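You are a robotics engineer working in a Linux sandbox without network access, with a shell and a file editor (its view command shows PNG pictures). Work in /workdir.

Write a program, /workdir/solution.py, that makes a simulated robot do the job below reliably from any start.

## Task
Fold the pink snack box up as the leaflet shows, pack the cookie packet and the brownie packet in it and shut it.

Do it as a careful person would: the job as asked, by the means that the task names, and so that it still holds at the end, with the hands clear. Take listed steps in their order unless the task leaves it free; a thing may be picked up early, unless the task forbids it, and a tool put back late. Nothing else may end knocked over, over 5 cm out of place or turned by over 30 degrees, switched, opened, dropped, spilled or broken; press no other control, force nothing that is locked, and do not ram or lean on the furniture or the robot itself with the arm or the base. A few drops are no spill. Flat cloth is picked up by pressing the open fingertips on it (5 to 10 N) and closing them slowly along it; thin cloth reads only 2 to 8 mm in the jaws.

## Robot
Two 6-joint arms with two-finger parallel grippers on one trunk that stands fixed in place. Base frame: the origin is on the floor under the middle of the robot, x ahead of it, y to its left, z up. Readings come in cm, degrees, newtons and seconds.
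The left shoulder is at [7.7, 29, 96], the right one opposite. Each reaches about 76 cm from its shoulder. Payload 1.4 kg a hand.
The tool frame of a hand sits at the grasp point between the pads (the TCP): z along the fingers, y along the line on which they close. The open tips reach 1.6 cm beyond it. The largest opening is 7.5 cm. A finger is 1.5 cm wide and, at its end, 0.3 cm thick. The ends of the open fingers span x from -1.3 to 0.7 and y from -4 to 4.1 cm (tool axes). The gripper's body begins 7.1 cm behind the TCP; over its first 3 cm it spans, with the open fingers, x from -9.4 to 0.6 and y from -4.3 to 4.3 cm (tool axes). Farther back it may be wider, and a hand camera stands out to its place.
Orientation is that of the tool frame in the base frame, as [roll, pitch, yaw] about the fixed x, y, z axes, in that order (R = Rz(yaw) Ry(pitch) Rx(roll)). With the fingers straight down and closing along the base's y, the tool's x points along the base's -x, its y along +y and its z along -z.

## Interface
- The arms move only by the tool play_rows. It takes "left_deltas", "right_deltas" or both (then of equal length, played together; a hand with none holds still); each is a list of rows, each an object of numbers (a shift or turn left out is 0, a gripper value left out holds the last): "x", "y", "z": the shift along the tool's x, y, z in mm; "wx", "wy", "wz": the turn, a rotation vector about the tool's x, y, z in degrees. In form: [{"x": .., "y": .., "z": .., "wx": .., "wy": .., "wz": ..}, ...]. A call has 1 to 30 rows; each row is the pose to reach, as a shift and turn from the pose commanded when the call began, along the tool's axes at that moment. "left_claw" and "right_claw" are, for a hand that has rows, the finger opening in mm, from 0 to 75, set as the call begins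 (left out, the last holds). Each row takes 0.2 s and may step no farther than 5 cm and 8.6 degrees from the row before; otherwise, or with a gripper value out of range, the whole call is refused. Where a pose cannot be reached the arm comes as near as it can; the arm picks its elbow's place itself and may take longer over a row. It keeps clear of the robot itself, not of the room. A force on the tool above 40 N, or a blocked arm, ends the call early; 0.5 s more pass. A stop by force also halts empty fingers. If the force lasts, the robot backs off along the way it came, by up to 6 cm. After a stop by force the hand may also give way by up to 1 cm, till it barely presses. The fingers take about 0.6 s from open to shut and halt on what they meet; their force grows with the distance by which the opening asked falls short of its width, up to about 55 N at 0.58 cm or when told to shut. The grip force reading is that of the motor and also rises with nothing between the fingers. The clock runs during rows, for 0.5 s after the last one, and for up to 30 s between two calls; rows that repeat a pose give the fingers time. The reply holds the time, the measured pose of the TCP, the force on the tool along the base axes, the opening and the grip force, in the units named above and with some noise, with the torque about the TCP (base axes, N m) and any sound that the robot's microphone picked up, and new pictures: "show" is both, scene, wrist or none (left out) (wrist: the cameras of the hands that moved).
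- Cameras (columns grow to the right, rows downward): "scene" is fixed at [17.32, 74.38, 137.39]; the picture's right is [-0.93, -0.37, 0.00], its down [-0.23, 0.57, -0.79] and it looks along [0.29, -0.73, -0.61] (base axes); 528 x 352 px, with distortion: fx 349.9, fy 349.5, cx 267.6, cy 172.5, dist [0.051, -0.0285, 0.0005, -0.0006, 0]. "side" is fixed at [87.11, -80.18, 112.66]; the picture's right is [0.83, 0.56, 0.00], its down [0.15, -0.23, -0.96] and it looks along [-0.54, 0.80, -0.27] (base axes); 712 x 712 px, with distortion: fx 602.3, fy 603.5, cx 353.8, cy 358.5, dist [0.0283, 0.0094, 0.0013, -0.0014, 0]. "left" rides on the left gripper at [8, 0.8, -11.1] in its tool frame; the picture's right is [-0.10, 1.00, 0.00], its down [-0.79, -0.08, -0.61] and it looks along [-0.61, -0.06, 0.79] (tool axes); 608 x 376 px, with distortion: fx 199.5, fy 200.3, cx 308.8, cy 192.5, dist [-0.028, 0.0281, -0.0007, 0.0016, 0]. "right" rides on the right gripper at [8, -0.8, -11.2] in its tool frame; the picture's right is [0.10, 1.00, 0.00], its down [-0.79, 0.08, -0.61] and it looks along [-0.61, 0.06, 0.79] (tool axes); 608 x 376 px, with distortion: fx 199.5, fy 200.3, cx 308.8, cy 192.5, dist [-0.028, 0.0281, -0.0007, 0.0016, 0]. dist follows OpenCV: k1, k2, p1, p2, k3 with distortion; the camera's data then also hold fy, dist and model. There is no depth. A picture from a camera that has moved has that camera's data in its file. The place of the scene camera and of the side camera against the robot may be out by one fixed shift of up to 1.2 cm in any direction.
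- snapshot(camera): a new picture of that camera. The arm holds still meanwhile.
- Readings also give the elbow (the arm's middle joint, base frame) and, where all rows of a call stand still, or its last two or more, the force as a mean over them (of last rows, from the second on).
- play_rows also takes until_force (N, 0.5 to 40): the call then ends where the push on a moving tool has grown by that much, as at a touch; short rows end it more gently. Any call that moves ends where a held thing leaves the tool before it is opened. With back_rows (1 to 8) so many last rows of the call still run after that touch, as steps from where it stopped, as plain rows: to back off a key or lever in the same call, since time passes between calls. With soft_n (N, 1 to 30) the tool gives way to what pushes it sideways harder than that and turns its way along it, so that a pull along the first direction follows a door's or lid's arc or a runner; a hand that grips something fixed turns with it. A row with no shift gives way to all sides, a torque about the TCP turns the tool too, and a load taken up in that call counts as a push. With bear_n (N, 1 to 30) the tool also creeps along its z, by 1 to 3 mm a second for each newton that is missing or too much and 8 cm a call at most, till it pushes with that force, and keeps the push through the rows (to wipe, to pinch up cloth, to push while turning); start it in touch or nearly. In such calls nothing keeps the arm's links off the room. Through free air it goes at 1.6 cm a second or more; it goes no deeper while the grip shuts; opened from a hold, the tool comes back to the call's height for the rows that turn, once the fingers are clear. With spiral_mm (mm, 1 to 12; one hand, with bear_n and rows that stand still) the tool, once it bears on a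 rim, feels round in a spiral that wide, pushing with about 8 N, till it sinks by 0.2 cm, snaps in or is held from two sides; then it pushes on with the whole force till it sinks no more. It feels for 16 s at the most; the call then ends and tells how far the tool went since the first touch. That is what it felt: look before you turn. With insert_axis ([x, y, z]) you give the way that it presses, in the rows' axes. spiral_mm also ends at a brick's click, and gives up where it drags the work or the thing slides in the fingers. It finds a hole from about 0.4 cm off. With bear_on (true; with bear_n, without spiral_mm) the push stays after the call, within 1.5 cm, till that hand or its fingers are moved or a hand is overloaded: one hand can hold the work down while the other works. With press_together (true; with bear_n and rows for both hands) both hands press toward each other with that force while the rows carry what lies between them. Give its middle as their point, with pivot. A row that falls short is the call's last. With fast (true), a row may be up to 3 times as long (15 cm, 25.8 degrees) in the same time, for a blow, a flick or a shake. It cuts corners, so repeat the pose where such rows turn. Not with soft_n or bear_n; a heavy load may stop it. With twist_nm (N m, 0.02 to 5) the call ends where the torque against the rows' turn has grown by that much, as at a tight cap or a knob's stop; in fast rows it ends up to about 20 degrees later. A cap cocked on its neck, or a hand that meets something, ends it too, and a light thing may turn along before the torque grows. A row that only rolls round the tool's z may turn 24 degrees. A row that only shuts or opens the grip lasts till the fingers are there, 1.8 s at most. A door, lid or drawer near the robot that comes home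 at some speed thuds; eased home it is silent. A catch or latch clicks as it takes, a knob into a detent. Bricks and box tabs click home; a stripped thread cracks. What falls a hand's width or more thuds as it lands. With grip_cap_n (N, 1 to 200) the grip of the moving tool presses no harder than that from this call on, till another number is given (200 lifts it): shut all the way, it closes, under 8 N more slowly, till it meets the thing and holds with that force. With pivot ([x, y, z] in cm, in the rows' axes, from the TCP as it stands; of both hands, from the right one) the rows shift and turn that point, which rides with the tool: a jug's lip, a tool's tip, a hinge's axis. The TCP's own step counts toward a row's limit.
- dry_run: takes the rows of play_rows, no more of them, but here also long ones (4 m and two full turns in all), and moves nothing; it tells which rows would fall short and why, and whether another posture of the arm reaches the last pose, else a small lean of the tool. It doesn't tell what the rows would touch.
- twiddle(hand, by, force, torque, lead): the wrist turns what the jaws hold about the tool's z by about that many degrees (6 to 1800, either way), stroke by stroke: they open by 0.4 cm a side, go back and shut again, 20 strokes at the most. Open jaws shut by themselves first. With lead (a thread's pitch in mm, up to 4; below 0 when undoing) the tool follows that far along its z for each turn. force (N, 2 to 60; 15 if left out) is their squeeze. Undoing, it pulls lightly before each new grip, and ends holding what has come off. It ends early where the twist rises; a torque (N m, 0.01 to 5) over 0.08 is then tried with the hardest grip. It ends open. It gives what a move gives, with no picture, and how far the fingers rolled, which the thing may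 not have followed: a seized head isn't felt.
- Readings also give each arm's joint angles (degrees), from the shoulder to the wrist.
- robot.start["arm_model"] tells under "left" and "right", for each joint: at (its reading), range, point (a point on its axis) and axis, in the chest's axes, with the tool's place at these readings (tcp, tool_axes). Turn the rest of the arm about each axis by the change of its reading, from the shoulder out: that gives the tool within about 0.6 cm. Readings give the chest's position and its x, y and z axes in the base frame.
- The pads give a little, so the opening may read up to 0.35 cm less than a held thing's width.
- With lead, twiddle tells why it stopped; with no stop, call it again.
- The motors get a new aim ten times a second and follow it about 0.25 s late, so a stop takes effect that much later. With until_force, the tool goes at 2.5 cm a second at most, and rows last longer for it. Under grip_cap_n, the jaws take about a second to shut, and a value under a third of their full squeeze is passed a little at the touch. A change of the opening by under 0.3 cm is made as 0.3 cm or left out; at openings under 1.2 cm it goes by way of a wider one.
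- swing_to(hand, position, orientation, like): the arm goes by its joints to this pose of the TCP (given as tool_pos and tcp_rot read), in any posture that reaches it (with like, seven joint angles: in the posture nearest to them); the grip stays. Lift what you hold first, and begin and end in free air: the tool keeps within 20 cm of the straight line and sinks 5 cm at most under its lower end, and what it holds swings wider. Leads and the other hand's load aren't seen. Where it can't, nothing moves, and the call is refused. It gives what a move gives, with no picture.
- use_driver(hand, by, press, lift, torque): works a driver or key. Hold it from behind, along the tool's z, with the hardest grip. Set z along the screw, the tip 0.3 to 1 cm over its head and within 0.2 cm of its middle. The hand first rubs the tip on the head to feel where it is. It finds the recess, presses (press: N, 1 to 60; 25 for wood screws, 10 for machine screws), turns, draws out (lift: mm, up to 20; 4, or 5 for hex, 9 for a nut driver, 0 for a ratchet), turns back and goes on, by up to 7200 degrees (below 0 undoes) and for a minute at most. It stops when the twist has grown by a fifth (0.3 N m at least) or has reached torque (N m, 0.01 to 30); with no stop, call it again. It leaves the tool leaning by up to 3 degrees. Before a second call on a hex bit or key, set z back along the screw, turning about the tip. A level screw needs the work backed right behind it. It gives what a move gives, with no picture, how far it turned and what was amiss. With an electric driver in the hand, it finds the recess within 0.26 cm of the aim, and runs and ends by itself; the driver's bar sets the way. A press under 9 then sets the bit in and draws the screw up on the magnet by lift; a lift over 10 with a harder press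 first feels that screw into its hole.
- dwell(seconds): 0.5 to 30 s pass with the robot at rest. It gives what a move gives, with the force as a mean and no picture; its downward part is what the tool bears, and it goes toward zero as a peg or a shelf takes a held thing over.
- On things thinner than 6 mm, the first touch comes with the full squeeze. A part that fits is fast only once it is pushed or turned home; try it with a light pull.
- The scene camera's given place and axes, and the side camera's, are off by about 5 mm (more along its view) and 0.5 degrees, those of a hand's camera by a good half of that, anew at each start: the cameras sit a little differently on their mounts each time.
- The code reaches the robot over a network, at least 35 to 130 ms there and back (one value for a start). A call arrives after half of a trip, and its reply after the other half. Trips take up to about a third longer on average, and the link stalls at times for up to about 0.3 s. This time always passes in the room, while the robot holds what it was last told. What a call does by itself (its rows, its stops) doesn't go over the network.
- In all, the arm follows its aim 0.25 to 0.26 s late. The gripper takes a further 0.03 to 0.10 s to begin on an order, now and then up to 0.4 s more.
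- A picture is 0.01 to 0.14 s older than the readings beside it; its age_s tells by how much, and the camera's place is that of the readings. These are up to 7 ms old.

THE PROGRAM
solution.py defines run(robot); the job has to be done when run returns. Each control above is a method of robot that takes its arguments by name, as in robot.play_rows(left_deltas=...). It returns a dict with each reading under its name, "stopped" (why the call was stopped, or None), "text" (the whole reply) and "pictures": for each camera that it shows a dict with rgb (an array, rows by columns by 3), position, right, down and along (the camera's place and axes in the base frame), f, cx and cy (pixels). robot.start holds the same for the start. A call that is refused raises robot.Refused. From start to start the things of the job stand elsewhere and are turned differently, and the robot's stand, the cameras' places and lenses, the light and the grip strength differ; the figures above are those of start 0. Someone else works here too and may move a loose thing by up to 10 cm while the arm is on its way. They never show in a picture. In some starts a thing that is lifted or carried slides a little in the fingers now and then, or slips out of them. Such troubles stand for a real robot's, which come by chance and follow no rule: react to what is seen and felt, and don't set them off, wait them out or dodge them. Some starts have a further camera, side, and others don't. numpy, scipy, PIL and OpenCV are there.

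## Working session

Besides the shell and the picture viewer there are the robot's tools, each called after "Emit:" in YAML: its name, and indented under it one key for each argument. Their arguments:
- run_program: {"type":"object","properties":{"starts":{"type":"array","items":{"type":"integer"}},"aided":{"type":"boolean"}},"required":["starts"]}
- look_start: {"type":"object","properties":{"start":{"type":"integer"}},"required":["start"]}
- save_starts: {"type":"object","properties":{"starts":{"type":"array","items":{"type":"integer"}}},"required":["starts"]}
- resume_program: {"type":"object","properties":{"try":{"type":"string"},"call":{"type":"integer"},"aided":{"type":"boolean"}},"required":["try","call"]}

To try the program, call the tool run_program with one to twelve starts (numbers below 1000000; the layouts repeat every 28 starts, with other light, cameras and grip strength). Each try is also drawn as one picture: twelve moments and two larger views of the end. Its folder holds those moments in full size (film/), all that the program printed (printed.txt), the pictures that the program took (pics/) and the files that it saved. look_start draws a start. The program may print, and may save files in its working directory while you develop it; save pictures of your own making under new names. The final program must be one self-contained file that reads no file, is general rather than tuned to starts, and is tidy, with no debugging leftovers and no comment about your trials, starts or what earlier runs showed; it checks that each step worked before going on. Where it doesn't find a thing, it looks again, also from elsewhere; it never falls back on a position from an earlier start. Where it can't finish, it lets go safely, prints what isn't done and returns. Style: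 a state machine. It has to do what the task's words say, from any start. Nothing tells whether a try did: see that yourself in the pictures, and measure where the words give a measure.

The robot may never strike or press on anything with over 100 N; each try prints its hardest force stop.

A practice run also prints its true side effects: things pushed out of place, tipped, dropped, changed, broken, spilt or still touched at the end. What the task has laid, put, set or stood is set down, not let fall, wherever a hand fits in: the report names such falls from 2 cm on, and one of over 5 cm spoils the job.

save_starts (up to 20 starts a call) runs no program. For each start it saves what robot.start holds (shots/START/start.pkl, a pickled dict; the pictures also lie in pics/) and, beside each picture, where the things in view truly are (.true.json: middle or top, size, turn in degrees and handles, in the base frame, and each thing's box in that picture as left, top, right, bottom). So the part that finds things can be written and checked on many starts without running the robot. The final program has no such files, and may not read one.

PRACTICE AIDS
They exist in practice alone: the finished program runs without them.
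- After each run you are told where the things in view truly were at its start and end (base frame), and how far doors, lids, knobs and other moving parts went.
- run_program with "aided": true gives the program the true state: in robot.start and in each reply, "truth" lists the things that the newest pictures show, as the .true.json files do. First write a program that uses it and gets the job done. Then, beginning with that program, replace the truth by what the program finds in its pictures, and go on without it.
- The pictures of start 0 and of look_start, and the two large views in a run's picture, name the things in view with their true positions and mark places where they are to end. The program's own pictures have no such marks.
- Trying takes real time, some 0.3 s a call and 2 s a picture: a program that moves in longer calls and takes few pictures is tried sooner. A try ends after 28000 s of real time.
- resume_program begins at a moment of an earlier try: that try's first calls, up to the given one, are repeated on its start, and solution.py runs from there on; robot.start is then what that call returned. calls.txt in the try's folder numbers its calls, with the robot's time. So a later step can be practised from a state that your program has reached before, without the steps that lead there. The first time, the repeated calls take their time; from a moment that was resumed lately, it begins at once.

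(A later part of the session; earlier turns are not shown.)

```bash
cd /workdir; sed -n 1,460p src/job.py
```

```text
# ---------------------------------------------------------------- choosing poses
ORIGIN = np.zeros(3)
PINCH_OPENING = 2.6
CORNERS = np.insert(OUTLINE[0], 2, 0, 1)


def heading(azimuth, dip):
    return np.array([cos(dip) * cos(azimuth), cos(dip) * sin(azimuth), -sin(dip)])


def azimuth(v):
    return math.degrees(math.atan2(v[1], v[0]))


def hands(azimuths, dips, roll=30):
    """Tool axes with the fingers pointing each of these ways, at every roll."""
    return [aim(heading(a, d), heading(a, d - 90)) @ rot(UP, r) for a in azimuths for d in dips for r in range(0, 360, roll)]


def placed(point, R, at=TIP, force=ORIGIN):
    """The step with these axes that has this point of the tool at that point."""
    return Step(pose(R, point - R @ at), force, at)


def lowest(R):
    """The part of the shut fingertips that meets a level surface first."""
    x, y = np.clip(-R[2, :2] / 0.15, -1, 1)
    return np.array([0.75 * x - 0.05, 0.3 * y, 1.6])


def against(frames, push, angle, R):
    """The step at which a finger, its tip behind the push's point, just touches the panels' outside."""
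    *point, force = (value(angle) if callable(value) else value for value in (*push.point, push.force))
    ks = [NAMES.index(n) for n in push.panels]
    F, balls = frames[ks[0]], hand_balls(push.opening)[:FINGER_BALLS]
    finger = -math.copysign(1, R[:, 1] @ F[:3, 2])
    step = placed(apply(F, (*point, 0)), R, TIP + (0, finger * push.opening / 2, 0), F[:3, 2] * force)
    balls = balls[balls[:, 1] * finger > 0] if push.opening else balls
    P = apply(inv(F) @ step.T, balls[:, :3])
    beside = np.maximum((P[:, :2] @ FENCES[ks, :, :2].transpose(0, 2, 1) + FENCES[ks, None, :, 2]).max(-1).min(0), 0)
    over = beside < balls[:, 3]
    return step.moved(-F[:3, 2] * (P[over, 2] + np.sqrt(balls[over, 3] ** 2 - beside[over] ** 2)).max())


def between(keys, values, at):
    """The tool axes at this place between the keys."""
    k = np.interp(at, keys, np.arange(len(keys)))
    i = min(int(k), len(keys) - 2)
    return blend(pose(values[i]), pose(values[i + 1]), k - i)[:3, :3]


def cheapest(costs, links):
    """The cheapest way to pick one of each layer, and what it costs."""
    total, before = costs[0], []
    for cost, link in zip(costs[1:], links):
        ways = total[:, None] + link
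        total = cost + ways.min(0)
        before.append(ways.argmin(0))
    chain = [int(total.argmin())]
    for best in before[::-1]:
        chain.insert(0, int(best[chain[0]]))
    return chain, total.min()


def span(a, b, size):
    return np.linspace(a, b, max(2, math.ceil(abs(b - a) / size) + 1))


def ramp(angles, values):
    return lambda angle: np.interp(angle, angles, values)


# What is pushed, where, the box's state at each angle, and how hard. With an opening, the panel lies between the
# fingers. Sway lists other angles that the back wall may take meanwhile.
Push = collections.namedtuple('Push', 'panels point state force opening sway', defaults=[0.0, ()])
# A flap that is rolled over: where along its crease, the hand's tilt along it, the camera's side and the first lean.
Roll = collections.namedtuple('Roll', 'flap place tilt camera lean')
# A packet in a hand: the hand's pose on it, its pose to come in the box, and the step at which it was taken.
Cargo = collections.namedtuple('Cargo', 'side name grip slot source')


# ---------------------------------------------------------------- the job
class Job:
    def __init__(self, robot):
        self.rig = Rig(robot)
        self.world = self.rig.world
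        self.grips, self.snacks, self.packed, self.views, self.sights, self.locked = {}, {}, {}, [], [], []
        self.visits, self.cargo = collections.Counter(), None

    def step(self, point, R, at=TIP, force=ORIGIN):
        """A step given in the box's frame."""
        B = self.world.box()
        return placed(apply(B, point), B[:3, :3] @ R, np.asarray(at, float), B[:3, :3] @ force)

    def imagine(self, place=None, tip=None, **angles):
        """The estimate as it would be with the box placed, tipped or folded otherwise."""
        x = self.world.x.copy()
        if place is not None:
            x[World.PLACE] = place
        if tip is not None:
            x[World.TIP] = tip
        for name, angle in angles.items():
            x[self.world.index(name)] = angle
        return x

    @contextlib.contextmanager
    def supposing(self, x):
        """Plan as if the box, with the hands that grip it, were in this state."""
        real = self.world.x, {arm: arm.supposed for arm in self.rig.arms.values()}
        for side, name in self.grips.items():
            self.rig.arms[side].supposed = self.world.frames(x)[NAMES.index(name)] @ self.grip_pose(side)
        self.world.x = x
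        try:
            yield
        finally:
            self.world.x = real[0]
            for arm, T in real[1].items():
                arm.supposed = T

    def frames(self, **changes):
        return self.world.frames(self.imagine(**changes))

    def level(self):
        """The axes of the box as it would stand flat on the table."""
        return rot(UP, self.world.x[World.PLACE][2])

    def choose(self, side, options, other=None):
        """Of options (cost, poses, result) the result with the least cost and trouble, and that sum."""
        other = self.rig.arms[OTHER[side]].balls() if other is None else other
        strain = self.rig.arms[side].strain
        bounded = [(cost + max(strain(T) for T, *_ in poses), cost, poses, result) for cost, poses, result in options]
        best, least = None, np.inf
        for bound, cost, poses, result in sorted(bounded, key=lambda option: option[0]):
            if bound >= least:
                break
            worst = 0.0
            for T, opening, frames, *near in poses:
                worst = max(worst, self.rig.trouble(side, T, opening, frames, *near or [other]))
                if cost + worst >= least:
                    break
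            else:
                best, least = result, cost + worst
                chosen = poses  #D
        explain(self, side, least, chosen, other)  #D
        return best, least

    def plan_push(self, side, push, keys, first=None):
        """Tool axes for a push at these angles, so that the arm has room all the way and turns little; and the trouble."""
        arm, other, level = self.rig.arms[side], self.rig.arms[OTHER[side]].balls(), self.level()
        lids, on_lid = [self.frames(back=a) for a in push.sway], CARRIES[NAMES.index('lid')][:, None, None]
        trouble = lambda step, frames: self.rig.trouble(side, step.T, push.opening, [frames] + [np.where(on_lid, F, frames) for F in lids], other)
        layers, costs, joints = [], [], []
        for angle in keys:
            frames, options = self.world.frames(push.state(angle)), []
            normal = frames[NAMES.index(push.panels[0])][:3, 2]
            for R in [first] if first is not None and not layers else PUSH_AXES:
                _, across, facing = normal @ level @ R
                if facing > -0.5 and (abs(across) > 0.65 or not push.opening) or R is first:
                    step = against(frames, push, angle, level @ R)
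                    cost = (max(-facing - (0.2 if push.opening else 0.1), facing - 0.75 - 0.25 * abs(normal[2]), 0) / 0.4) ** 2
                    cost += step.force @ step.force * (1 - facing ** 2) / 40
                    options.append((arm.strain(step.T), cost, step, R, np.sign(across) * push.opening))
            options.sort(key=lambda option: option[0])
            options = options[:max(20, sum(option[0] < 1.5 for option in options))]
            entering = not layers and not push.opening
            costs.append(np.array([cost + max(trouble(step, frames), entering and trouble(step.back(ENTRY), frames))
                                   for _, cost, step, _, _ in options]))
            joints.append([(*solve_arm(side, step.T)[0] * (1, 1, 1, 1, 1, 0.7), 100 * finger) for _, _, step, _, finger in options])
            layers.append([option[3] for option in options])
        links, tried = [(cdist(a, b) / 70) ** 2 for a, b in zip(joints, joints[1:])], {}
        for _ in range(150):
            chain, total = cheapest(costs, links)
            axes = [layer[i] for layer, i in zip(layers, chain)]
            new = [link for link in zip(itertools.count(), chain, chain[1:]) if link not in tried]
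            for k, i, j in new:
                worst = max(trouble(self.push_step(push, a, between(keys, axes, a)), self.world.frames(push.state(a)))
                            for a in np.linspace(keys[k], keys[k + 1], 5)[1:-1])
                tried[k, i, j] = extra = max(2 * worst - costs[k][i] - costs[k + 1][j], 0)
                links[k][i, j] += extra
                if extra > 1:
                    links[k] += 0.1 * extra * np.outer(*(np.exp(-(cdist(q, [q[n]])[:, 0] / 40) ** 2) for q, n in zip(joints[k:], (i, j))))
            if not new:
                break
        explain(self, side, total, [(self.push_step(push, a, between(keys, axes, a)).T, push.opening, self.world.frames(push.state(a))) for a in span(keys[0], keys[-1], 7)], other)  #D
        poses = [(self.push_step(push, a, between(keys, axes, a)), self.world.frames(push.state(a))) for a in span(keys[0], keys[-1], 7)]
        return axes, max(itertools.starmap(trouble, poses + [(poses[0][0].back(ENTRY), poses[0][1])] * (not push.opening)))

    def push_step(self, push, angle, axes, loaded=False):
        step = against(self.world.frames(push.state(angle)), push, angle, self.level() @ axes)
        return step if loaded else step.pushing(ORIGIN)

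    def pusher(self, side, push, keys, first=None):
        """A function that gives the steps of this push from one angle to another; only a rising one bears its force."""
        axes = self.make_room(side, lambda: self.plan_push(side, push, keys, first))
        return lambda a, b: [self.push_step(push, c, between(keys, axes, c), b > a) for c in span(a, b, 7)]

    def wait(self, seconds):
        for part in np.diff(span(0, seconds, 30)):
            self.rig.take(self.rig.robot.dwell(seconds=max(float(part), 0.5)))

    def look(self, *cameras, otherwise=(), least=0.4, shift=2.8):
        """Bring the estimate up to date; gives the share of the box's edges that show where they should."""
        before = apply(self.world.box(), CORNERS)
        fit, self.views = self.rig.look(*cameras, otherwise=otherwise)
        report(self.rig, fit, self.views)  #D
        if fit['seen'].sum() < ENOUGH_SEEN:
            return 0.0
        need(fit['share'] >= least, 'the box is not as it should be')
        need(np.abs(apply(self.world.box(), CORNERS) - before)[:, :2].max() < shift, 'the box has shifted')
        return fit['share']

    def vantage(self, side, X, shows=None):
        """Bring this hand's camera to where it sees these points; shows(eye) tells which of them it would see well."""
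        rig, frames = self.rig, self.world.frames()
        arm, other = rig.arms[side], rig.arms[OTHER[side]].balls()
        middle, lens, options = X.mean(0), self.world.lens[side][:3, 3], []
        now = solve_arm(side, arm.goal.T)[0]
        for R in hands(range(0, 360, 45), (80, 62, 45), 45):
            eye = middle - R @ (-0.25, 0, 0.97) * 23
            T = pose(R, eye - R @ lens)
            if arm.strain(T) < 0.5:
                seen = (first_hit(frames, eye, X)[1] > 0.96) * ~hidden(other, eye, X) * (shows(eye) if shows else 1)
                turn = np.linalg.norm((solve_arm(side, T)[0] - now) * SWEEP)
                options.append((3 * (1 - seen.mean()) + (turn / 60) ** 2 + R[2, 2] + 1, [(T, arm.opening, frames)], T))
        if options:
            rig.travel(side, self.choose(side, options)[0])

    def survey(self, side, names, otherwise=(), least=0.4):
        """Look at these panels from where they show well."""
        mine = np.nonzero(np.isin(RIM_PANEL, [NAMES.index(n) for n in names]))[0][::3]
        F = self.world.frames()[RIM_PANEL[mine]]
        X = np.einsum('nij,nj->ni', F[:, :3, :3], RIM_POINT[mine]) + F[:, :3, 3]
        self.vantage(side, X, lambda eye: np.minimum(np.abs(((X - eye) * F[:, :3, 2]).sum(1)) / 7, 1))
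        held = self.grips or any(arm.goal.force.any() for arm in self.rig.arms.values())
        share = self.look(side, otherwise=otherwise, least=least, shift=2.8 if held else np.inf)
        need(share > 0, 'too little of the box shows')

    # ------------------------------------------------------------ holding
    def press(self, side, step, force, above=2.5):
        """Hold the card down with the shut fingertips."""
        self.rig.travel(side, step.moved(above * UP), 0)
        self.rig.settle(side, 0.25)
        self.rig.move({side: [step.moved(0.2 * UP).pushing(-1.5 * UP), step.pushing(-force * UP)]}, speed=3.5)
        brief(self.rig, side, 'press')  #D

    def unpress(self, side):
        free = self.rig.arms[side].goal.pushing(ORIGIN)
        self.rig.move({side: [free, free.moved(2.5 * UP)]}, speed=6)

    def shut_on(self, side, name):
        self.rig.move({}, claws={side: 0}, rest=2, grip_cap_n=200)
        brief(self.rig, side, 'shut')  #D
        self.grips[side] = name
        need(self.rig.arms[side].opening > 0.1, 'the fingers have missed the card')

    def grip_pose(self, side):
        return inv(self.world.frames()[NAMES.index(self.grips[side])]) @ self.rig.arms[side].pose()

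    def carry(self, states, speed=5.0, turn=25.0, riders=(), grips=None):
        """Take the panels that the hands grip through these states of the box."""
        frames, grips = [self.world.frames(x) for x in states], grips or {side: self.grip_pose(side) for side in self.grips}
        paths = {side: [Step(F[NAMES.index(self.grips[side])] @ G, at=ORIGIN) for F in frames] for side, G in grips.items()}
        for side in riders:
            goal = self.rig.arms[side].goal
            paths[side] = [Step(F[0] @ inv(self.world.box()) @ goal.T, goal.force, goal.at) for F in frames]
        self.rig.move(paths, speed, turn)
        self.world.suppose(states[-1])
        for side in grips: brief(self.rig, side, 'carried')  #D
        need(all(self.rig.arms[side].opening > 0.1 for side in grips), 'the card has slipped out of the fingers')

    def let_go(self, *sides, opening=2.5, back=5.5):
        self.rig.insist({}, claws=dict.fromkeys(sides, opening), grip_cap_n=200)
        self.rig.insist({side: self.rig.arms[side].goal.back(back) for side in sides}, speed=6)
        for side in sides:
            self.grips.pop(side, None)

    # ------------------------------------------------------------ getting to know the table
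    def begin(self):
        self.sights = [self.rig.view(camera, self.rig.reply if camera in self.rig.reply.get('pictures', ()) else None) for camera in CAMERAS]
        return 'find_blank'

    def find_blank(self):
        """Seek the flat blank all over the table, with the fixed camera and, failing that, with all three."""
        world, views = self.world, self.sights[:1]
        for attempt in range(3):
            T, share = world.locate(views, 'box', pose(None, (48, 8, world.x[World.TABLE])), 52, 0.6, range(0, 360, 4))
            if share > 0.5:
                break
            self.park(*list(BASE)[:attempt + 1])
            views = [self.rig.view(camera) for camera in CAMERAS]
        need(share > 0.5, 'the blank is not to be seen')
        place = *T[:2, 3], azimuth(T[:, 0])
        for i, value, spread in zip(itertools.count(World.PLACE.start), place, (3, 3, 4)):
            world.forget(i, value, spread)
        fit = world.fit(views[:1], 12)
        if fit['share'] > 0.6:
            world.accept(fit, views[:1])
        report(self.rig, fit, views[:1])  #D
        return 'calibrate'

    def calibrate(self):
        """Look at the blank with each hand turned three ways; this shows the errors of its joints and its camera."""
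        rig = self.rig
        for side in ('right', 'left'):
            self.park(OTHER[side])
            for twist, height, opening in ((0, 12, 7.5), (55, 9, 0), (-55, 9, 7.5)):
                middle, frames, options = self.world.box()[:3, 3], self.world.frames(), []
                way = azimuth(middle - BASE[side])
                for dip, short in itertools.product((82, 72, 62, 52, 45), (0, 4, 8, 12, 16, 20)):
                    R = aim(heading(way, dip), heading(way, dip + 90)) @ rot(UP, twist)
                    T = pose(R, middle + height * UP - R[:, 0] * (3, 3, 0) - short * heading(way, 0))
                    options.append((((82 - dip) / 50) ** 2 + (short / 8) ** 2, [(T, opening, frames)], T))
                rig.travel(side, self.choose(side, options)[0], opening)
                if self.look(side, least=0, shift=np.inf) < 0.6:
                    self.sights[0] = rig.view('scene')
                    return 'find_blank'
                self.sights += self.views
        return 'map_table'

    def map_table(self):
        """Find the packets, and the room that there is to work in."""
        world = self.world
        plane = pose(None, (48, -5, world.x[World.TABLE] + BOARD + SNACK_MIDDLE))
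        self.sights.append(self.rig.view('scene'))
        for name in SNACKS:
            self.snacks[name], share = world.locate(self.sights, name, plane, 42, 0.45, range(0, 180, 12))
            spotted(self, name, self.sights[3], self.snacks[name], share)  #D
            if share < 0.3:
                self.find_snack(name)
        self.mind_snacks()
        a, b = (T[:3, 3] for T in self.snacks.values())
        self.rig.table, self.sights = Table(world, self.sights, pose(rot(UP, azimuth(b - a)), (a + b) / 2)), []
        mapped(self)  #D
        return 'lift_ear'

    # ------------------------------------------------------------ the first grip
    def park(self, *sides):
        for side in sides:
            if np.linalg.norm(self.rig.arms[side].goal.T[:3, 3] - PARK[side][:3, 3]) > 1:
                self.rig.travel(side, PARK[side])

    def ear_step(self, ear, axes, angle, inside=0.0, below=0.0, force=ORIGIN):
        """The step with the outer finger's face at the end of this ear; the force is along and across the ear."""
        s = SIGN[ear[-1]]
        along, across = np.array([s * cos(angle), 0, sin(angle)]), np.array([-s * sin(angle), 0, cos(angle)])
        point = (s * 8.5, -8.3, 0) + 5.7 * along - (s * inside, 0, below)
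        at = (lowest(axes)[0], np.sign(axes[0, 1] * s) * EAR_OPENING / 2, 1.6)
        return self.step(point, axes, at, -force[0] * along + force[1] * across)

    def ear_pinches(self, ear):
        return [G for G, *_ in self.pinches(ear, (4.3,), (-8.9,), range(-40, 31, 7))]

    def handle_cost(self, ear):
        """How hard it will be for either hand to take this ear once it is bent up."""
        frames = self.frames(**{ear: 55})
        steps = [Step(frames[NAMES.index(ear)] @ G) for G in self.ear_pinches(ear)]
        return min(max(self.rig.trouble(side, step.back(d), PINCH_OPENING, frames, FAR_AWAY) for d in (0, 5.5))
                   for side in BASE for step in steps)

    def plan_ear(self):
        """The ear, the hand and its axes, and the other hand's press, with which the first fold is easiest."""
        plans, flat = [], self.world.frames()
        for ear, side in itertools.product(('ear_fL', 'ear_fR'), BASE):
            s, options = SIGN[ear[-1]], []
            for tilt, camera in itertools.product((0, -10, 10, -20, 20, -30, 30), (-1, 1)):
                axes = rot((0, s, 0), 7) @ aim((0, sin(tilt), -cos(tilt)), (0, camera, 0))
                steps = [self.ear_step(ear, axes, a, below=b) for a, b in ((0, -0.2), (100, 1.5), (100, -2))]
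                options.append(((tilt / 30) ** 2, [(p.T, EAR_OPENING, flat) for p in steps], (axes, steps)))
            (axes, steps), cost = self.choose(side, options, FAR_AWAY)
            cost += self.handle_cost(ear) + 50 * (self.world.angle(ear) > 35)
            plans.append((cost + 0.6 * (ear != 'ear_fL') + 0.3 * (side == 'right'), ear, side, axes, steps))
        best, least = None, np.inf
        for cost, ear, side, axes, steps in sorted(plans, key=lambda plan: plan[0]):
            if cost >= least:
                break
            holder, options = OTHER[side], []
            for u, v in itertools.product((2, 5.5), (0, 4.5, 8)):
                point = apply(self.world.box(), (-SIGN[ear[-1]] * u, v - 8.3, CARD))
                way = azimuth(point - BASE[holder])
                for R in hands((way - 40, way, way + 40), (78, 68, 58, 48), 45):
                    step = placed(point, R, lowest(R))
                    options.append((((1 + R[2, 2]) / 0.3) ** 2 + 0.04 * v + 0.02 * u, [(step.pushing(-12 * UP), 0, flat)], (step, v)))
            (step, v), more = self.choose(holder, options, np.vstack([arm_balls(side, p.T, EAR_OPENING) for p in steps]))
            if cost + more < least:
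                best, least = (ear, side, axes, step, 10 + 0.6 * v), cost + more
        print('plan_ear', best[:2], round(least, 2), best[2][:, 2], 'holder', apply(inv(self.world.box()) @ best[3].T, TIP), best[3].T[:3, 2])  #D
        return best, least

    def lift_ear(self):
        """One hand holds the blank down. The other lifts an ear by friction on its end and bends it up as a handle."""
        rig = self.rig
        (ear, side, axes, hold, force), cost = self.plan_ear()
        if cost > 9 and self.visits['shove_blank'] < 3:
            return 'shove_blank'
        at = functools.partial(self.ear_step, ear, axes)
        self.park(OTHER[side])
        rig.travel(side, at(0, -0.5, -7), EAR_OPENING)
        self.world.loosen(0.3, 1)
        self.look(side, least=0.5)
        self.press(OTHER[side], hold, force)
        rig.move({side: at(0, -0.5, -2.5)}, speed=6)
        self.world.loosen(0.2, 0.7)
        self.look(side)
        rig.move({side: at(0, -0.5, -0.9)}, speed=3)
        rig.settle(side)
        low = rig.touch(side, at(0, -0.5))
        brief(rig, side, f'touch {low:.2f}')  #D
        rig.move({side: [at(0, 0, low, (2.0, -1.5)), at(0, 0, low, (3.5, -0.5))]}, speed=2, rest=2)
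        brief(rig, side, 'push')  #D
        rig.move({side: [at(a, 0, low, (3.5 - a / 40, min(0.9, a / 14))) for a in range(3, 52, 4)]}, speed=2, rest=3)
        brief(rig, side, 'lift')  #D
        rig.move({side: [at(40, -0.6, low), at(25, -1.0, low), at(22, -0.9, low + 1.4)]}, speed=4)
        brief(rig, side, 'off')  #D
        rig.move({side: at(22, 0, low + 1.4, (2.5, 0))}, speed=2, rest=2)
        rig.move({side: [at(a, 0, low + 1.4, (max(3.3 - a / 25, 0), 0.9)) for a in range(26, 103, 4)]}, speed=3, rest=10)
        brief(rig, side, 'stand')  #D
        rig.move({side: [at(a, 0, low + 1.4) for a in (85, 70, 55)] + [at(45, -0.8, 0), at(45, -0.8, -5)]}, speed=7)
        self.unpress(OTHER[side])
        self.world.expect(8.0, **{ear: 55})
        self.world.loosen(0.3, 1.5)
        self.look(side, otherwise=[self.imagine(**{ear: 5})])
        return 'place_blank' if self.world.angle(ear) > 35 else 'lift_ear'

    # ------------------------------------------------------------ moving the blank
    def shove_blank(self):
        """The blank is too far for one hand; the other pushes it nearer by its edge, straight at its middle."""
        rig, plans, flat = self.rig, [], self.world.frames()
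        for side in BASE:
            options = []
            for edge in ((2, -11.5, 0), (-2, -11.5, 0), (19.9, 1, 0), (-19.9, 1, 0), (0, 28, 0)):
                point, way = apply(self.world.box(), edge), self.level() @ unit(np.subtract((0, 5, 0), edge))
                place, toward = self.world.x[World.PLACE] + SHOVE * way, azimuth(point - BASE[side])
                cost = np.linalg.norm(place[:2] - (41, 5)) + 3 * self.crowding(place[None], self.world.x, 1)[0]
                for R in hands((toward - 40, toward, toward + 40), (85, 72, 60), 30):
                    step = placed(point - 1.8 * way, R, lowest(R))
                    poses = [(step, 0, flat), (step.moved(SHOVE * way), 0, self.frames(place=place))]
                    options.append((cost + 3 * (1 + R[2, 2]) + max(-3 * R[:, 2] @ way, 0), poses, (side, step, way, place)))
            plans.append(self.choose(side, options, FAR_AWAY))
        side, step, way, place = min(plans, key=operator.itemgetter(1))[0]
        print('shove', side, step.T[:3, 2:].T, way, place)  #D
        self.park(OTHER[side])
        rig.travel(side, step.moved(1.5 * UP), 0)
        rig.settle(side, 0.3)
        step = step.moved(-rig.touch(side, step) * UP)
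        rig.move({side: [step.moved(d * way).pushing(-3 * UP + (d > 0) * 1.5 * way) for d in (0, 0.5, SHOVE + 1.2)]}, speed=4)
        brief(rig, side, 'shoved')  #D
        self.unpress(side)
        before = self.world.x.copy()
        self.world.suppose(self.imagine(place), before)
        self.world.loosen(1.5, 8)
        self.survey(side, ('base', 'front', 'back'), [before], 0.55)
        return 'lift_ear'

    def crowding(self, places, x, margin):
        """For each of these places of a box so folded, how far it would lack the margin to other things, or support."""
        table, F = self.rig.table, (inv(self.world.box(x)) @ self.world.frames(x))[RIM_PANEL[::4]]
        P = np.einsum('nij,nj->ni', F[:, :3, :3], RIM_POINT[::4]) + F[:, :3, 3]
        turn, middle = np.exp(1j * np.radians(places[:, 2:])), (places[:, :2] @ (1, 1j))[:, None]
```

```bash
cd /workdir; sed -n 460,985p src/job.py
```

```text
        turn, middle = np.exp(1j * np.radians(places[:, 2:])), (places[:, :2] @ (1, 1j))[:, None]
        low, P = P[:, 2] < 3.5, P @ (1, 1j, 0) * turn + middle
        P = np.stack([P.real, P.imag], -1)
        flat = x[self.world.index('front')] < 30
        borne = np.r_[OUTLINE[0] @ (1, 1j), np.array([-8.5 - 7.5j, -11.8j, 8.5 - 7.5j]) * flat] * turn + middle
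        return np.maximum.reduce([margin - table.at(table.to_board, P[:, low]).min(1), 1 - table.at(table.to_tall, P).min(1),
                                  2 * (table.edge + 0.5 - borne.real.min(1)), 0 * places[:, 0]])

    def places(self, yaw, slope, x, margin):
        """The box's place and others, how crowded each is and how ill it suits the hands: best at yaw + slope * y."""
        now = x[World.PLACE]
        goals = np.vstack([now, grid(np.arange(32, 55), np.arange(-2, 36), np.arange(-124, -70, 4))])
        goals[:, 2] += 360 * np.round((now[2] - goals[:, 2]) / 360)
        ahead, left, turn = goals.T
        reach = cdist(goals[:, :2], [base[:2] for base in BASE.values()]).max(1)
        faults = ((ahead - 41) / 5, np.maximum(38 - ahead, 0) / 1.5, np.maximum(reach - 50, 0) / 5, (left - 4) / 20,
                  ((turn - yaw - slope * left + 180) % 360 - 180) / 6)
        return goals, self.crowding(goals, x, margin), np.square(faults).sum(0) + np.abs((goals - now) / (30, 30, 60)).sum(1)

    def way_to(self, yaw, slope, x=None, margin=1.2, worth=1.0):
        """The way to a free place that both hands reach well, if going there is worth while."""
        x = self.world.x if x is None else x
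        goals, crowding, cost = self.places(yaw, slope, x, margin)
        cost += 6 * crowding
        cost[0] -= worth
        print('way', goals[0].round(), '->', goals[cost.argmin()].round(), cost[0].round(1), cost.min().round(1))  #D
        return self.way(goals[cost.argmin()], x)

    def way(self, goal, x):
        """Places that lead a box so folded from where it is to this goal, round what is in the way."""
        now, shifts = x[World.PLACE], grid(*[np.arange(-12, 13, 1.5)] * 2, [0])
        stages = span(0, 1, 1 / max(np.abs((goal - now) / (2, 2, 4)).max(), 1))
        layers = [now + s * (goal - now) + (shifts if 0 < s < 1 else np.zeros((1, 3))) for s in stages]
        chain, _ = cheapest([3 * self.crowding(places, x, 1.5) ** 2 for places in layers],
                            [(cdist(a[:, :2], b[:, :2]) / 3) ** 2 for a, b in zip(layers, layers[1:])])
        way = [places[i] for places, i in zip(layers, chain)][1:]
        if self.crowding(np.array(way), x, 1.2).max() > 0.5: print('crowded', self.crowding(np.array(way), x, 1.2).round(1))  #D
        return way

    def is_at(self, place):
        return np.abs(place - self.world.x[World.PLACE]).max() < 0.5

    def pinches(self, name, depths, places, leans):
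        """Ways to take a panel by its faces, as tool poses in the panel's frame."""
        k = NAMES.index(name)
        out = cross(AXIS[k], UP) * -1
        for r, v, lean, camera in itertools.product(depths, places, leans, (-1, 1)):
            z = -cos(lean) * out - sin(lean) * np.abs(AXIS[k])
            yield pose(aim(z, camera * cross(UP, z)), PIVOT[k] + r * out + v * np.abs(AXIS[k])), r, v, lean

    def take(self, side, name, G, opening=PINCH_OPENING, depth=3.0):
        """Bring the open fingers so deep round this panel and shut them."""
        rig = self.rig
        step = lambda: Step(self.world.frames()[NAMES.index(name)] @ G, at=ORIGIN)
        rig.travel(side, step().back(depth + 2.5), opening)
        self.look(side)
        rig.move({side: step().back(depth + 0.5)}, speed=5)
        rig.settle(side, 0.2)
        rig.move({side: step()}, speed=4)
        brief(rig, side, 'round')  #D
        self.shut_on(side, name)
        self.world.loosen(0.4, 2)
        if name not in self.fixed():
            self.world.expect(5.0, **{name: self.world.angle(name)})
        self.look(side)

    def fixed(self):
        """The folds that the locked side walls hold."""
        return [n + S for n in LOCKED for S in self.locked] + ['front', 'back'] * bool(self.locked)

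    def take_side(self, side, states):
        """Take hold of the locked double wall on this hand's side."""
        name = 'outer' + side[0].upper()
        G = self.plan_grip(side, name, (-2, 0), [self.world.x, *states], WALL_OPENING)[0]
        self.take(side, name, pose(None, 0.35 * UP) @ G, WALL_OPENING)

    def flat_place(self):
        """Where the box would lie with its front crease set down."""
        crease = apply(self.world.box(), (0, -HALF_Y, 0)) + HALF_Y * self.level()[:, 1]
        return np.array([*crease[:2], self.world.x[World.PLACE][2]])

    def tipped(self, place, tip, front, back=2.0):
        """The base tipped up about the front crease, or about the front wall's free edge where that is lower."""
        raised = max(tip - front, 0)
        shift = (HALF_Y * (cos(tip) - 1) + WALL * (cos(raised) - 1)) * np.array([-sin(place[2]), cos(place[2]), 0])
        return self.imagine(place + shift, (tip, 0, HALF_Y * sin(tip) + WALL * sin(raised)), front=front, back=back)

    def place_blank(self):
        """Drag the blank by its ear to the working place; take the ear so that it can also raise the front wall."""
        way = self.way_to(*FLAT_YAW)
        drag = [self.imagine(place) for place in way]
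        ends = [(drag[:n], 1.5 + 6 * (1 - n / len(drag))) for n in sorted({math.ceil(len(drag) * s / 6) for s in range(1, 7)})]
        plans = []
        for ear, side in itertools.product(('ear_fL', 'ear_fR'), BASE):
            if self.world.angle(ear) < 35:
                continue
            k, options, now = NAMES.index(ear), [], self.world.frames()
            tasks = [(states, cost, False) for states, cost in ends]
            if (ear, side) == ('ear_fL', 'left'):
                tasks.append((drag + [self.tipped(way[-1], LIFT_TIP, self.world.angle('front') - SAG)], 0, True))
            for (states, cost, raising), upright in itertools.product(tasks, (85, 65)):
                for x in states:
                    x[self.world.index(ear)] = upright
                last = states[-1] if raising else self.imagine(states[-1][World.PLACE], **{ear: EAR_REST})
                frames = [self.world.frames(x) for x in [last] + states[::-1][:3] + states[:-3:2]]
                for G in self.ear_pinches(ear):
                    poses = [(F[k] @ G, 0.3, F) for F in frames] + [(now[k] @ G, PINCH_OPENING, now)]
                    poses += [(Step(F[k] @ G).back(5.5), 0, F) for F in (now, frames[0])[:2 - raising]]
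                    options.append((cost + (85 - upright) / 100, poses, (ear, side, G, upright, raising, min(len(states), len(way)))))
            plans.append(self.choose(side, options, FAR_AWAY))
        (ear, side, G, upright, raising, count), cost = min(plans, key=lambda plan: plan[1])
        print('place', ear, side, G[:3, 2], upright, raising, count, len(way), round(cost, 2))  #D
        if cost > 20 and len(plans) == len(BASE):
            return 'lift_ear'
        self.park(OTHER[side])
        self.take(side, ear, G)
        self.carry([self.imagine(**{ear: a}) for a in span(self.world.angle(ear), upright, 10)])
        self.carry([self.imagine(place) for place in way[:count]], speed=7)
        self.world.loosen(0.5, 2)
        self.look(side)
        if raising:
            return 'prop_lid'
        self.carry([self.imagine(**{ear: a}) for a in span(upright, EAR_REST, 10)])
        self.let_go(side)
        self.world.expect(6.0, **{ear: EAR_REST - 2})
        self.world.loosen(0.5, 2)
        self.look(side)
        return 'lift_ear' if count == len(way) and self.world.angle('ear_fL') < 35 else 'place_blank'

    # ------------------------------------------------------------ front and back wall
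    @staticmethod
    def fork(state, force):
        """The push of the right hand's open fingers round the lid's wing."""
        return Push(('wingR', 'lid'), (8.4, 18.5), state, force, 7.0)

    def prop_lid(self):
        """Tip the blank up by its ear, put a finger of the right hand under the lid and set the blank down on it."""
        rig, place, front = self.rig, self.flat_place(), self.world.angle('front')
        under = self.fork(lambda a: self.tipped(place, a, front, 0), 0)
        both = self.fork(lambda a: self.imagine(place, ORIGIN, back=max(a, 2 * LOW_TIP)) if a > 0 else
                         self.tipped(place, *[max(-a, LOW_TIP)] * 2), 1.2)
        self.fork_axes = self.plan_push('right', both, (-80, -45, -LOW_TIP, 60, FORK_BEND))[0][2]
        prop = self.push_step(under, PROP_TIP, self.fork_axes)
        rig.travel('right', prop.moved(self.level() @ (6.5, 0, 0)), under.opening)
        self.carry([self.tipped(place, a, front - SAG, -2) for a in span(0, LIFT_TIP, 6)])
        rig.move({'right': prop}, speed=5)
        brief(rig, 'right', 'under')  #D
        self.carry([self.tipped(place, PROP_TIP, front)])
        self.carry([self.imagine(ear_fL=a) for a in span(self.world.angle('ear_fL'), 60, 8)])
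        self.let_go('left')
        self.world.suppose(self.tipped(place, PROP_TIP - 1, front - 1), self.tipped(place, PROP_TIP + 2, front - 1))
        self.world.expect(6.0, ear_fL=58)
        self.world.expect(1.5, front=front - 1, back=1)
        self.world.loosen(0.5, 2, 2)
        self.survey('left', ('front', 'base'), [self.tipped(place, 0, front, 0)])
        need(self.world.x[World.TIP][0] > PROP_TIP / 2, 'the lid does not rest on the finger')
        return 'raise_front' if front < 22 else 'raise_back'

    def raise_front(self):
        """With the front wall held flat, raise the rest of the blank nearly upright, so that their crease takes the bend."""
        rig, place, options = self.rig, self.flat_place(), []
        tilt = self.fork(lambda a: self.tipped(place, a, a, min(a / 8, 5)), 0.8)
        for u, top in itertools.product((-3, 0, 3), (88, 78, 68)):
            sweep = [self.world.frames(tilt.state(a)) for a in span(top, PROP_TIP, 8)]
            for R in hands((30, 50, 70, 90, 110), (75, 65, 55, 45), 30):
                step = placed(apply(sweep[0][1], (u, -8.6, CARD)), self.level() @ R, lowest(R))
                poses = [(step.pushing(-11 * UP), 0, sweep), (step.moved(3 * UP), 0, self.world.frames())]
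                options.append(((88 - top) / 20 + (R[2, 2] + 1) * 2, poses, (step, top)))
        (step, top), _ = self.choose('left', options)
        self.press('left', step, 11, 3.5)
        push = self.pusher('right', tilt, span(PROP_TIP, top, 30), self.fork_axes)
        rig.move({'right': push(PROP_TIP + 2, top)}, speed=8, rest=6)
        brief(rig, 'right', f'tipped {top}')  #D
        rig.move({'right': push(top, PROP_TIP + 4)}, speed=9)
        free = rig.arms['left'].goal.pushing(ORIGIN)
        rig.move({'left': [free, free.moved(self.level() @ (0, 0.4, 2.0))]}, speed=1.5)
        rig.move({'left': free.moved(self.level() @ (0, 1.5, 6.0)), 'right': self.push_step(tilt, LOW_TIP, self.fork_axes)}, speed=5)
        self.world.suppose(self.tipped(place, LOW_TIP, 0.47 * top), self.tipped(place, LOW_TIP + 3, 0.47 * top))
        self.world.expect(6.0, front=0.47 * top)
        self.world.loosen(0.7, 2.5, 1.5)
        self.survey('left', ('front', 'base'), [self.tipped(place, 0, 0.47 * top, 0), self.tipped(place, LOW_TIP, 0)])
        need(self.world.angle('front') > 22, 'the front wall has not risen')
        need(self.world.x[World.TIP][0] > LOW_TIP / 3, 'the lid has come off the finger')
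        return 'raise_back'

    def hold_down(self, side, points, states, force, above=2.5):
        """Press on the best of these points of the flat card, clear of the box in all these states."""
        frames, options = [self.world.frames(x) for x in states], []
        for (n, point), R in itertools.product(enumerate(points), hands((-20, 0, 20, 45, 70, 90), (80, 70, 60, 50), 30)):
            step = placed(apply(frames[0][0], (*point, CARD)), self.level() @ R, lowest(R))
            options.append(((R[2, 2] + 1) * 4 + 0.4 * n, [(step.pushing(-force * UP), 0, frames)], step))
        self.press(side, self.choose(side, options)[0], force, above)

    def raise_back(self):
        """With the base held down, raise the lid and the back wall."""
        rig, place = self.rig, self.flat_place()
        lift = self.fork(lambda a: self.imagine(tip=ORIGIN, back=a, lid=0, wingR=0), 1.5)
        self.hold_down('left', ((-4.5, -0.5), (-3, -0.5), (-5, -2)), [self.imagine(place, ORIGIN, back=a) for a in span(FORK_BEND + 3, 10, 8)], 12, 3)
        self.world.suppose(self.imagine(place))
        self.world.level()
        self.world.expect(4.0, back=1.5 * LOW_TIP)
        self.world.expect(2.0, lid=3, wingR=3)
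        self.world.loosen(0.4, 1.5)
        self.look('left')
        push = self.pusher('right', lift, (2 * LOW_TIP, 55, 90, FORK_BEND), self.fork_axes)
        rig.move({'right': push(2 * LOW_TIP, FORK_BEND)}, speed=7)
        self.wait(5)
        brief(rig, 'right', 'forked')  #D
        rig.move({'right': push(FORK_BEND, 58)}, speed=8)
        rig.move({'right': rig.arms['right'].goal.moved(self.level() @ (6.5, 0, 1.5))}, speed=8)
        self.world.expect(6.0, back=62)
        self.world.expect(2.5, lid=1, wingR=0)
        self.world.loosen(0.5, 3)
        self.unpress('left')
        self.survey('left', ('base', 'back', 'ear_bL'), [self.imagine(back=0)])
        need(self.world.angle('back') > 45, 'the back wall has not risen')
        return 'set_back'

    def set_back(self):
        """Push the lid far over the base, so that the back wall springs back to upright."""
        rig, first = self.rig, self.world.angle('back') - 7
        self.hold_down('left', FLAP_POINTS, [self.imagine(back=a) for a in span(first, BACK_BEND, 6)], 14)
        down = Push(('back', 'lid', 'wingR', 'ear_bR'), (5.5, ramp((first + 5, 118), (18.5, 10.0))),
                    lambda a: self.imagine(back=a, lid=0), ramp((70, 100, 118, 135, 150), (0.5, 1.8, 4.5, 7, 13)))
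        push = self.pusher('right', down, span(first, BACK_BEND, 38))
        start = push(first, first)[0]
        rig.travel('right', start.back(ENTRY), 0)
        rig.move({'right': start}, speed=7)
        rig.move({'right': push(first, 125)}, speed=6)
        brief(rig, 'right', 'half')  #D
        rig.move({'right': push(125, BACK_BEND)}, speed=4)
        self.wait(9)
        brief(rig, 'right', 'held')  #D
        rig.move({'right': push(BACK_BEND, 80)}, speed=8)
        self.world.expect(7.0, back=90)
        self.world.expect(3.0, lid=2)
        self.world.expect(8.0, ear_bL=-22, ear_bR=-22)
        self.world.loosen(0.5, 3)
        self.survey('right', ('front', 'back', 'ear_bR'), [self.imagine(back=first + 7)])
        need(self.world.angle('back') > 80, 'the back wall does not stay upright')
        return 'take_front'

    def hold(self, side, force=7.0):
        """Press the gripped box onto the table."""
        self.rig.move({side: self.rig.arms[side].goal.pushing(-force * UP)})

    def plan_grip(self, side, name, places, states, opening):
        """The best of the ways to take this wall from above, given states that the box is to go through; and its cost."""
        k, options = NAMES.index(name), []
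        frames = [self.world.frames(x) for x in states]
        for G, _, v, lean in self.pinches(name, (4.0 if name == 'front' else 4.8,), places, [SIDE[side] * a for a in (15, 25, 35, 45)]):
            poses = [(F[k] @ G, opening, F) for F in frames] + [(frames[0][k] @ G @ pose(None, (0, 0, -5)), opening, frames[0])]
            options.append((((abs(lean) - 35) / 25) ** 2 + 0.1 * (5 - abs(v)), poses, G))
        return self.choose(side, options)

    def take_front(self):
        """With the base held down, the right hand pushes the front wall upright with one finger and shuts on it."""
        rig, rest = self.rig, self.world.angle('front')
        upright = self.imagine(front=90)
        if not rig.arms['left'].goal.force.any():
            self.hold_down('left', FLAP_POINTS, [self.world.x, upright], 14)
        G = self.plan_grip('right', 'front', (4, 5), [upright], SCOOP_OPENING)[0]
        top = Step(self.world.frames(upright)[NAMES.index('front')] @ G, at=ORIGIN)

        def scoop(a, before=0.0, force=0.0):
            shift = (0, SCOOP_OPENING / 2 - WALL * cos(a) - CARD / 2 - before, min(WALL * sin(a) - 4.0, 0))
            return top.moved(self.level() @ shift).pushing(self.level() @ (0, force * sin(a), force * cos(a)))
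        rig.travel('right', scoop(rest, 1.2).back(6.5), SCOOP_OPENING)
        self.look('right')
        top = Step(self.frames(front=90)[NAMES.index('front')] @ G, at=ORIGIN)
        rest = self.world.angle('front')
        rig.move({'right': scoop(rest, 1.0)}, speed=5)
        rig.move({'right': [scoop(a, 0, 3.0) for a in span(rest, 65, 5)]}, speed=3)
        brief(rig, 'right', 'scooped')  #D
        self.shut_on('right', 'front')
        rig.move({'right': top})
        self.unpress('left')
        self.world.expect(3.0, front=90)
        self.world.loosen(0.4, 1.5)
        self.look('left', 'right')
        return 'fold_ears'

    # ------------------------------------------------------------ ears and side walls
    def slide(self, holder, way, *riders):
        """Slide the held box along this way; the riders keep their poses on it."""
        if self.is_at(way[-1]):
            return
        self.hold(holder, 0)
        self.carry([self.imagine(place) for place in way], speed=7, riders=riders)
        self.hold(holder)
        self.world.loosen(0.5, 2)
        self.look(holder, *riders)

    def make_room(self, side, plan, enough=2.0):
        """Give this hand's plan. Where it has trouble, the other hand first slides the box to a better place."""
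        holder, (result, trouble) = OTHER[side], plan()
        if trouble < enough or self.grips.get(holder) not in ('front', 'outerL', 'outerR'):
            return result
        goals, crowding, cost = self.places(*WALL_YAW, self.world.x, 1.2)
        cost, tried, i = cost / 3 + 4 * crowding, [(trouble - 0.3, 0, result)], 0
        while min(tried)[0] > enough and len(tried) < 9:
            cost += min(trouble, 5) * np.exp(-np.square((goals - goals[i]) / (5, 7, 11)).sum(1))
            i = cost.argmin()
            with self.supposing(self.imagine(goals[i])):
                result, trouble = plan()
                trouble = max(trouble, self.rig.trouble(holder, self.rig.arms[holder].pose(), 0.3, self.world.frames(), FAR_AWAY))
            tried.append((trouble + crowding[i] + 1e-3 * len(tried), i, result))
        print('room', *[f'{goals[i].round().astype(int)} {t:.1f}' for t, i, _ in tried])  #D
        _, i, result = min(tried)
        if i:
            self.park(side)
            self.slide(holder, self.way(goals[i], self.world.x))
        return result

    def fold_ear(self, side, ear, top, seconds):
        """Sweep an ear round far beyond square, so that it springs back to square."""
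        rig, s = self.rig, SIGN[ear[-1]]
        point = ramp((40, 120), (s * 12.2, s * 12.8)), 8.3 * (1 if 'b' in ear else -1)
        push = Push((ear,), point, lambda a: self.imagine(**{ear: a}), 1.2, sway=(81, 92))
        first = self.world.angle(ear) - 15
        steps = self.pusher(side, push, span(first, top, 45))
        rig.travel(side, steps(first, first)[0].back(ENTRY), 0)
        self.look(side)
        rig.move({side: steps(first, first)[0]}, speed=6)
        rig.move({side: steps(first, top)}, speed=6)
        brief(rig, side, 'swept')  #D
        self.wait(seconds)
        rig.move({side: steps(top, 70)}, speed=7, turn=40)
        self.world.expect(8.0, **{ear: 92})
        if 'b' in ear:
            self.world.expect(6.0, back=72)
        self.world.loosen(0.3, 1)
        self.survey(side, (ear,))
        brief(rig, side, 'rest')  #D

    def fold_ears(self):
        """While one hand holds the front wall, the other folds in the two ears on its side."""
        holder = next(iter(self.grips))
        side = OTHER[holder]
        for ear in ('ear_b' + side[0].upper(), 'ear_f' + side[0].upper()):
            for _ in range(2):
                if self.world.angle(ear) < EAR_DONE:
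                    self.fold_ear(side, ear, 158, 4)
            need(self.world.angle(ear) > EAR_DONE - 5, 'an ear does not stay folded in')
        return 'hand_over' if side == 'left' else 'square_back'

    def hand_over(self):
        G = self.make_room('left', lambda: self.plan_grip('left', 'front', (-3, -4, -5), [self.world.x, self.rolled(1)], PINCH_OPENING))
        self.take('left', 'front', G)
        self.hold('right', 0)
        self.let_go('right')
        self.hold('left')
        return 'fold_ears'

    def square_back(self):
        """Folding the ears leaves the back wall leaning out; push it upright again."""
        rig, first = self.rig, self.world.angle('back') - 6
        lean = Push(('lid', 'wingR'), (6.0, 17.5), lambda a: self.imagine(back=a, lid=0), ramp((80, 95), (0.4, 1.0)))
        push = self.pusher('right', lean, (first, 95))
        start = push(first, first)[0]
        rig.travel('right', start.back(ENTRY), 0)
        rig.move({'right': start}, speed=8)
        rig.move({'right': push(first, 95)}, speed=6, rest=5)
        brief(rig, 'right', 'squared')  #D
        rig.move({'right': push(95, 76)}, speed=4)
        brief(rig, 'right', 'left')  #D
        self.world.expect(2.5, back=86, lid=1)
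        return 'fold_side'

    def rolled(self, s):
        """The box rolled about its other side's crease, so that the flap on this side is off the table."""
        other = {'outer' + ('L' if s > 0 else 'R'): ROLL} if self.world.angle('outer' + ('L' if s > 0 else 'R')) < 45 else {}
        return self.imagine(tip=(0, -s * ROLL, HALF_X * sin(ROLL)), **other)

    def bent(self, name, angle):
        """The estimate with this flap bent so far; an inner wall shares the bend with its wall's top."""
        if name.startswith('inner'):
            top = min(0.75 * angle, 25 + 0.4 * angle, 65)
            return self.imagine(**{'outer' + name[-1]: 90, 'top' + name[-1]: top, name: angle - top})
        return self.imagine(**{name: angle})

    def roll_axes(self, roll, lean):
        """The tool axes that straddle a flap's crease, in the frame of the panel that carries it."""
        k = NAMES.index(roll.flap)
        along, out = np.abs(AXIS[k]), -cross(AXIS[k], UP)
        return rot(AXIS[k], -lean) @ aim(sin(roll.tilt) * along - cos(roll.tilt) * out, roll.camera * along)

    def rolling(self, roll, angle, force=0.0):
        """The step and opening at which one fingertip bends a flap so far while the other is behind its wall."""
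        k, frames = NAMES.index(roll.flap), self.world.frames(self.bent(roll.flap, angle))
        inner = roll.flap.startswith('inner')
        wall, flap = frames[NAMES.index('outer' + roll.flap[-1] if inner else 'lid')], frames[k]
        lever = 3.8 if inner else np.interp(angle, (75, 120), (3.6, 3.0))
        point = PIVOT[k] + roll.place * np.abs(AXIS[k]) - lever * cross(AXIS[k], UP)
        tip = apply(flap, point - (CARD / 2 + 0.45 * max(cos(angle), 0)) * UP)
        opening = max(apply(inv(wall), tip)[2], 0) + np.interp(angle, (100, 140, 180), (1.0, 0.3, 0.05))
        R = self.roll_axes(roll, np.interp(angle, (0, 80), (roll.lean, 0)))
        at = np.array([0, np.sign(R[2, 1]) * opening / 2, 1.6])
        return placed(tip, wall[:3, :3] @ R, at, force * flap[:3, 2]), opening

    def roll_poses(self, roll, angles, force):
        return [(*self.rolling(roll, a, force), self.world.frames(self.bent(roll.flap, a))) for a in angles]

    def roll_over(self, rolls, angles, force, lift=0.0):
        """Roll flaps over their creases and squeeze them against the panels that carry them."""
        rig = self.rig
        for angle in angles:
            steps, openings = zip(*(self.rolling(roll, angle, force) for roll in rolls.values()))
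            rig.insist(dict(zip(rolls, steps)), claws=dict(zip(rolls, openings)), speed=4)
            for side in rolls: brief(rig, side, f'roll {angle}')  #D
        steps = {side: self.rolling(roll, 180)[0].moved(lift * UP) for side, roll in rolls.items()}
        rig.insist(steps, claws=dict.fromkeys(rolls, 0), speed=1.5, rest=3, grip_cap_n=20)
        for side in rolls: brief(rig, side, 'shut')  #D

    def fold_side(self):
        """Push a side flap upright, roll its inner wall over the ears and squeeze it home."""
        rig, holder = self.rig, next(iter(self.grips))
        side = OTHER[holder]
        s, S = SIDE[side], side[0].upper()
        outer, inner = 'outer' + S, 'inner' + S
        flap = Push((inner,), (s * 18.4, 0), lambda a: self.imagine(**{outer: a}), 1.4)

        def raising(roll, lean, a, loaded=False):
            R = rot((0, -s, 0), 90) @ self.roll_axes(roll, np.interp(a, (20, 90), (lean, roll.lean)))
            return self.push_step(flap._replace(point=(s * 18.4, roll.place)), a, R, loaded)

        def beside(roll, lean):
            return raising(roll, lean, 20).moved(self.level() @ (s * 3.3, 0, 0.6))

        def plan():
            options = []
            for tilt, v, lean in itertools.product((22, 30, 38, 46), (0, -1), (50, 40, 32)):
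                roll = Roll(inner, v, tilt, -1, 22)
                with self.supposing(self.imagine(goal)):
                    poses = [(*p, rig.arms[holder].balls()) for p in self.roll_poses(roll, (0, 50, 110, 175), 3.5)]
                poses += [(raising(roll, lean, a).T, 0, self.frames(**{outer: a})) for a in (20, 55)]
                poses += [(beside(roll, lean).back(distance), 0, self.world.frames()) for distance in (0, 2)]
                options.append((tilt / 100 - 0.1 * v + (50 - lean) / 40, poses, (roll, lean)))
            return self.choose(side, options)
        goal = self.way_to(*WALL_YAW, self.imagine(**{outer: 90}), 2.5)[-1] if side == 'right' else None
        roll, lean = self.make_room(side, plan)
        print('side', roll, lean)  #D
        rig.travel(side, beside(roll, lean).back(2), 0)
        self.look(side)
        flat = self.world.x.copy()
        self.hold(holder, 0)
        way_under = [beside(roll, lean), raising(roll, lean, 20)]
        self.carry([self.rolled(s)])
        rig.move({side: way_under}, speed=5)
        brief(rig, side, 'under')  #D
        self.carry([flat])
        self.hold(holder, 8)
        rig.move({side: [raising(roll, lean, a, True) for a in span(20, 88, 7)]}, speed=6)
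        brief(rig, side, 'outer')  #D
        if side == 'right':
            self.world.expect(4.0, outerR=86)
            self.world.expect(3.0, topR=2, innerR=2)
            self.slide(holder, self.way(goal, self.world.x), side)
        rig.clicks = 0
        self.roll_over({side: roll}, WALL_KEYS, 3.3, 0.7)
        self.world.suppose(self.bent(inner, 180))
        self.grips[side] = outer
        self.home = rig.arms[side].goal.pushing(ORIGIN)
        return 'lock_side'

    def lock_side(self):
        """Squeeze the inner wall home and draw it down, so that its tabs click into their slots."""
        rig, (holder, side) = self.rig, self.grips
        home, S = self.home, side[0].upper()

        def squeeze(path, force, opening=0):
            rig.insist({side: path}, claws={side: opening}, speed=2, rest=3, grip_cap_n=force)
            brief(rig, side, f'lock {force}')  #D
        for attempt, (grip, pull) in enumerate(((6, 11), (10, 16), (4, 9))):
            if attempt:
                squeeze(home.moved(-0.9 * UP), 25)
                squeeze(home, 25, 1.8)
            if rig.clicks < 2:
                squeeze(home, 200 if rig.arms[side].opening > 1.1 else 25)
            if rig.clicks < 2:
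                squeeze([home.pushing(-3 * UP), home.moved(-0.7 * UP).pushing(-pull * UP)], grip)
            if rig.clicks >= 2:
                break
        squeeze(home.moved(-0.7 * UP), 30)
        need(rig.clicks >= 2, 'the tabs of a side wall have not clicked home')
        squeeze(home.moved(-0.5 * UP), 200, 2.6)
        self.locked.append(S)
        self.world.expect(0.2, **{n + S: angle for n, angle in LOCKED.items()})
        self.world.expect(2.0 if side == 'right' else 0.2, front=88.5, back=88.5)
        self.world.loosen(0.4, 1.5)
        squeeze(home, 200)
        self.hold(holder, 0)
        self.let_go(holder, back=7)
        self.hold(side)
        return 'fold_side' if side == 'right' else 'place_box'

    def place_box(self):
        """Slide the open box by its left wall to where it is to be packed and shut."""
        loose, ways = [name for name in SNACKS if name not in self.packed], []
        for margin in (2.5, 5, 8, 11) if loose else (1.2,):
            way = self.way_to(*LID_YAW, margin=margin, worth=1 if self.grips else 4)
            with self.supposing(self.imagine(way[-1])):
                cost = max((self.plan_snack(name)[1] for name in loose), default=0)
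            ways.append((cost + margin / 10, way))
            if cost < 2:
                break
        self.mind_snacks()
        way = min(ways, key=operator.itemgetter(0))[1]
        if not self.is_at(way[-1]):
            self.park('right')
            if not self.grips:
                self.take_side('left', [self.imagine(way[-1])])
            self.slide('left', way)
        if self.grips:
            self.hold('left', 0)
            self.let_go('left', back=7)
            self.world.loosen(0.4, 1.5)
            self.look('left')
        return 'take_snack' if loose else 'fold_wings'

    # ------------------------------------------------------------ packing
    def mind_snacks(self, *others):
        """Keep the arms clear of the loose packets, but for these."""
        loose = [T for name, T in self.snacks.items() if name not in (*others, *self.packed)]
        self.rig.things = np.vstack([NO_BALLS] + [carried(T, SNACK_BALLS) for T in loose])
```

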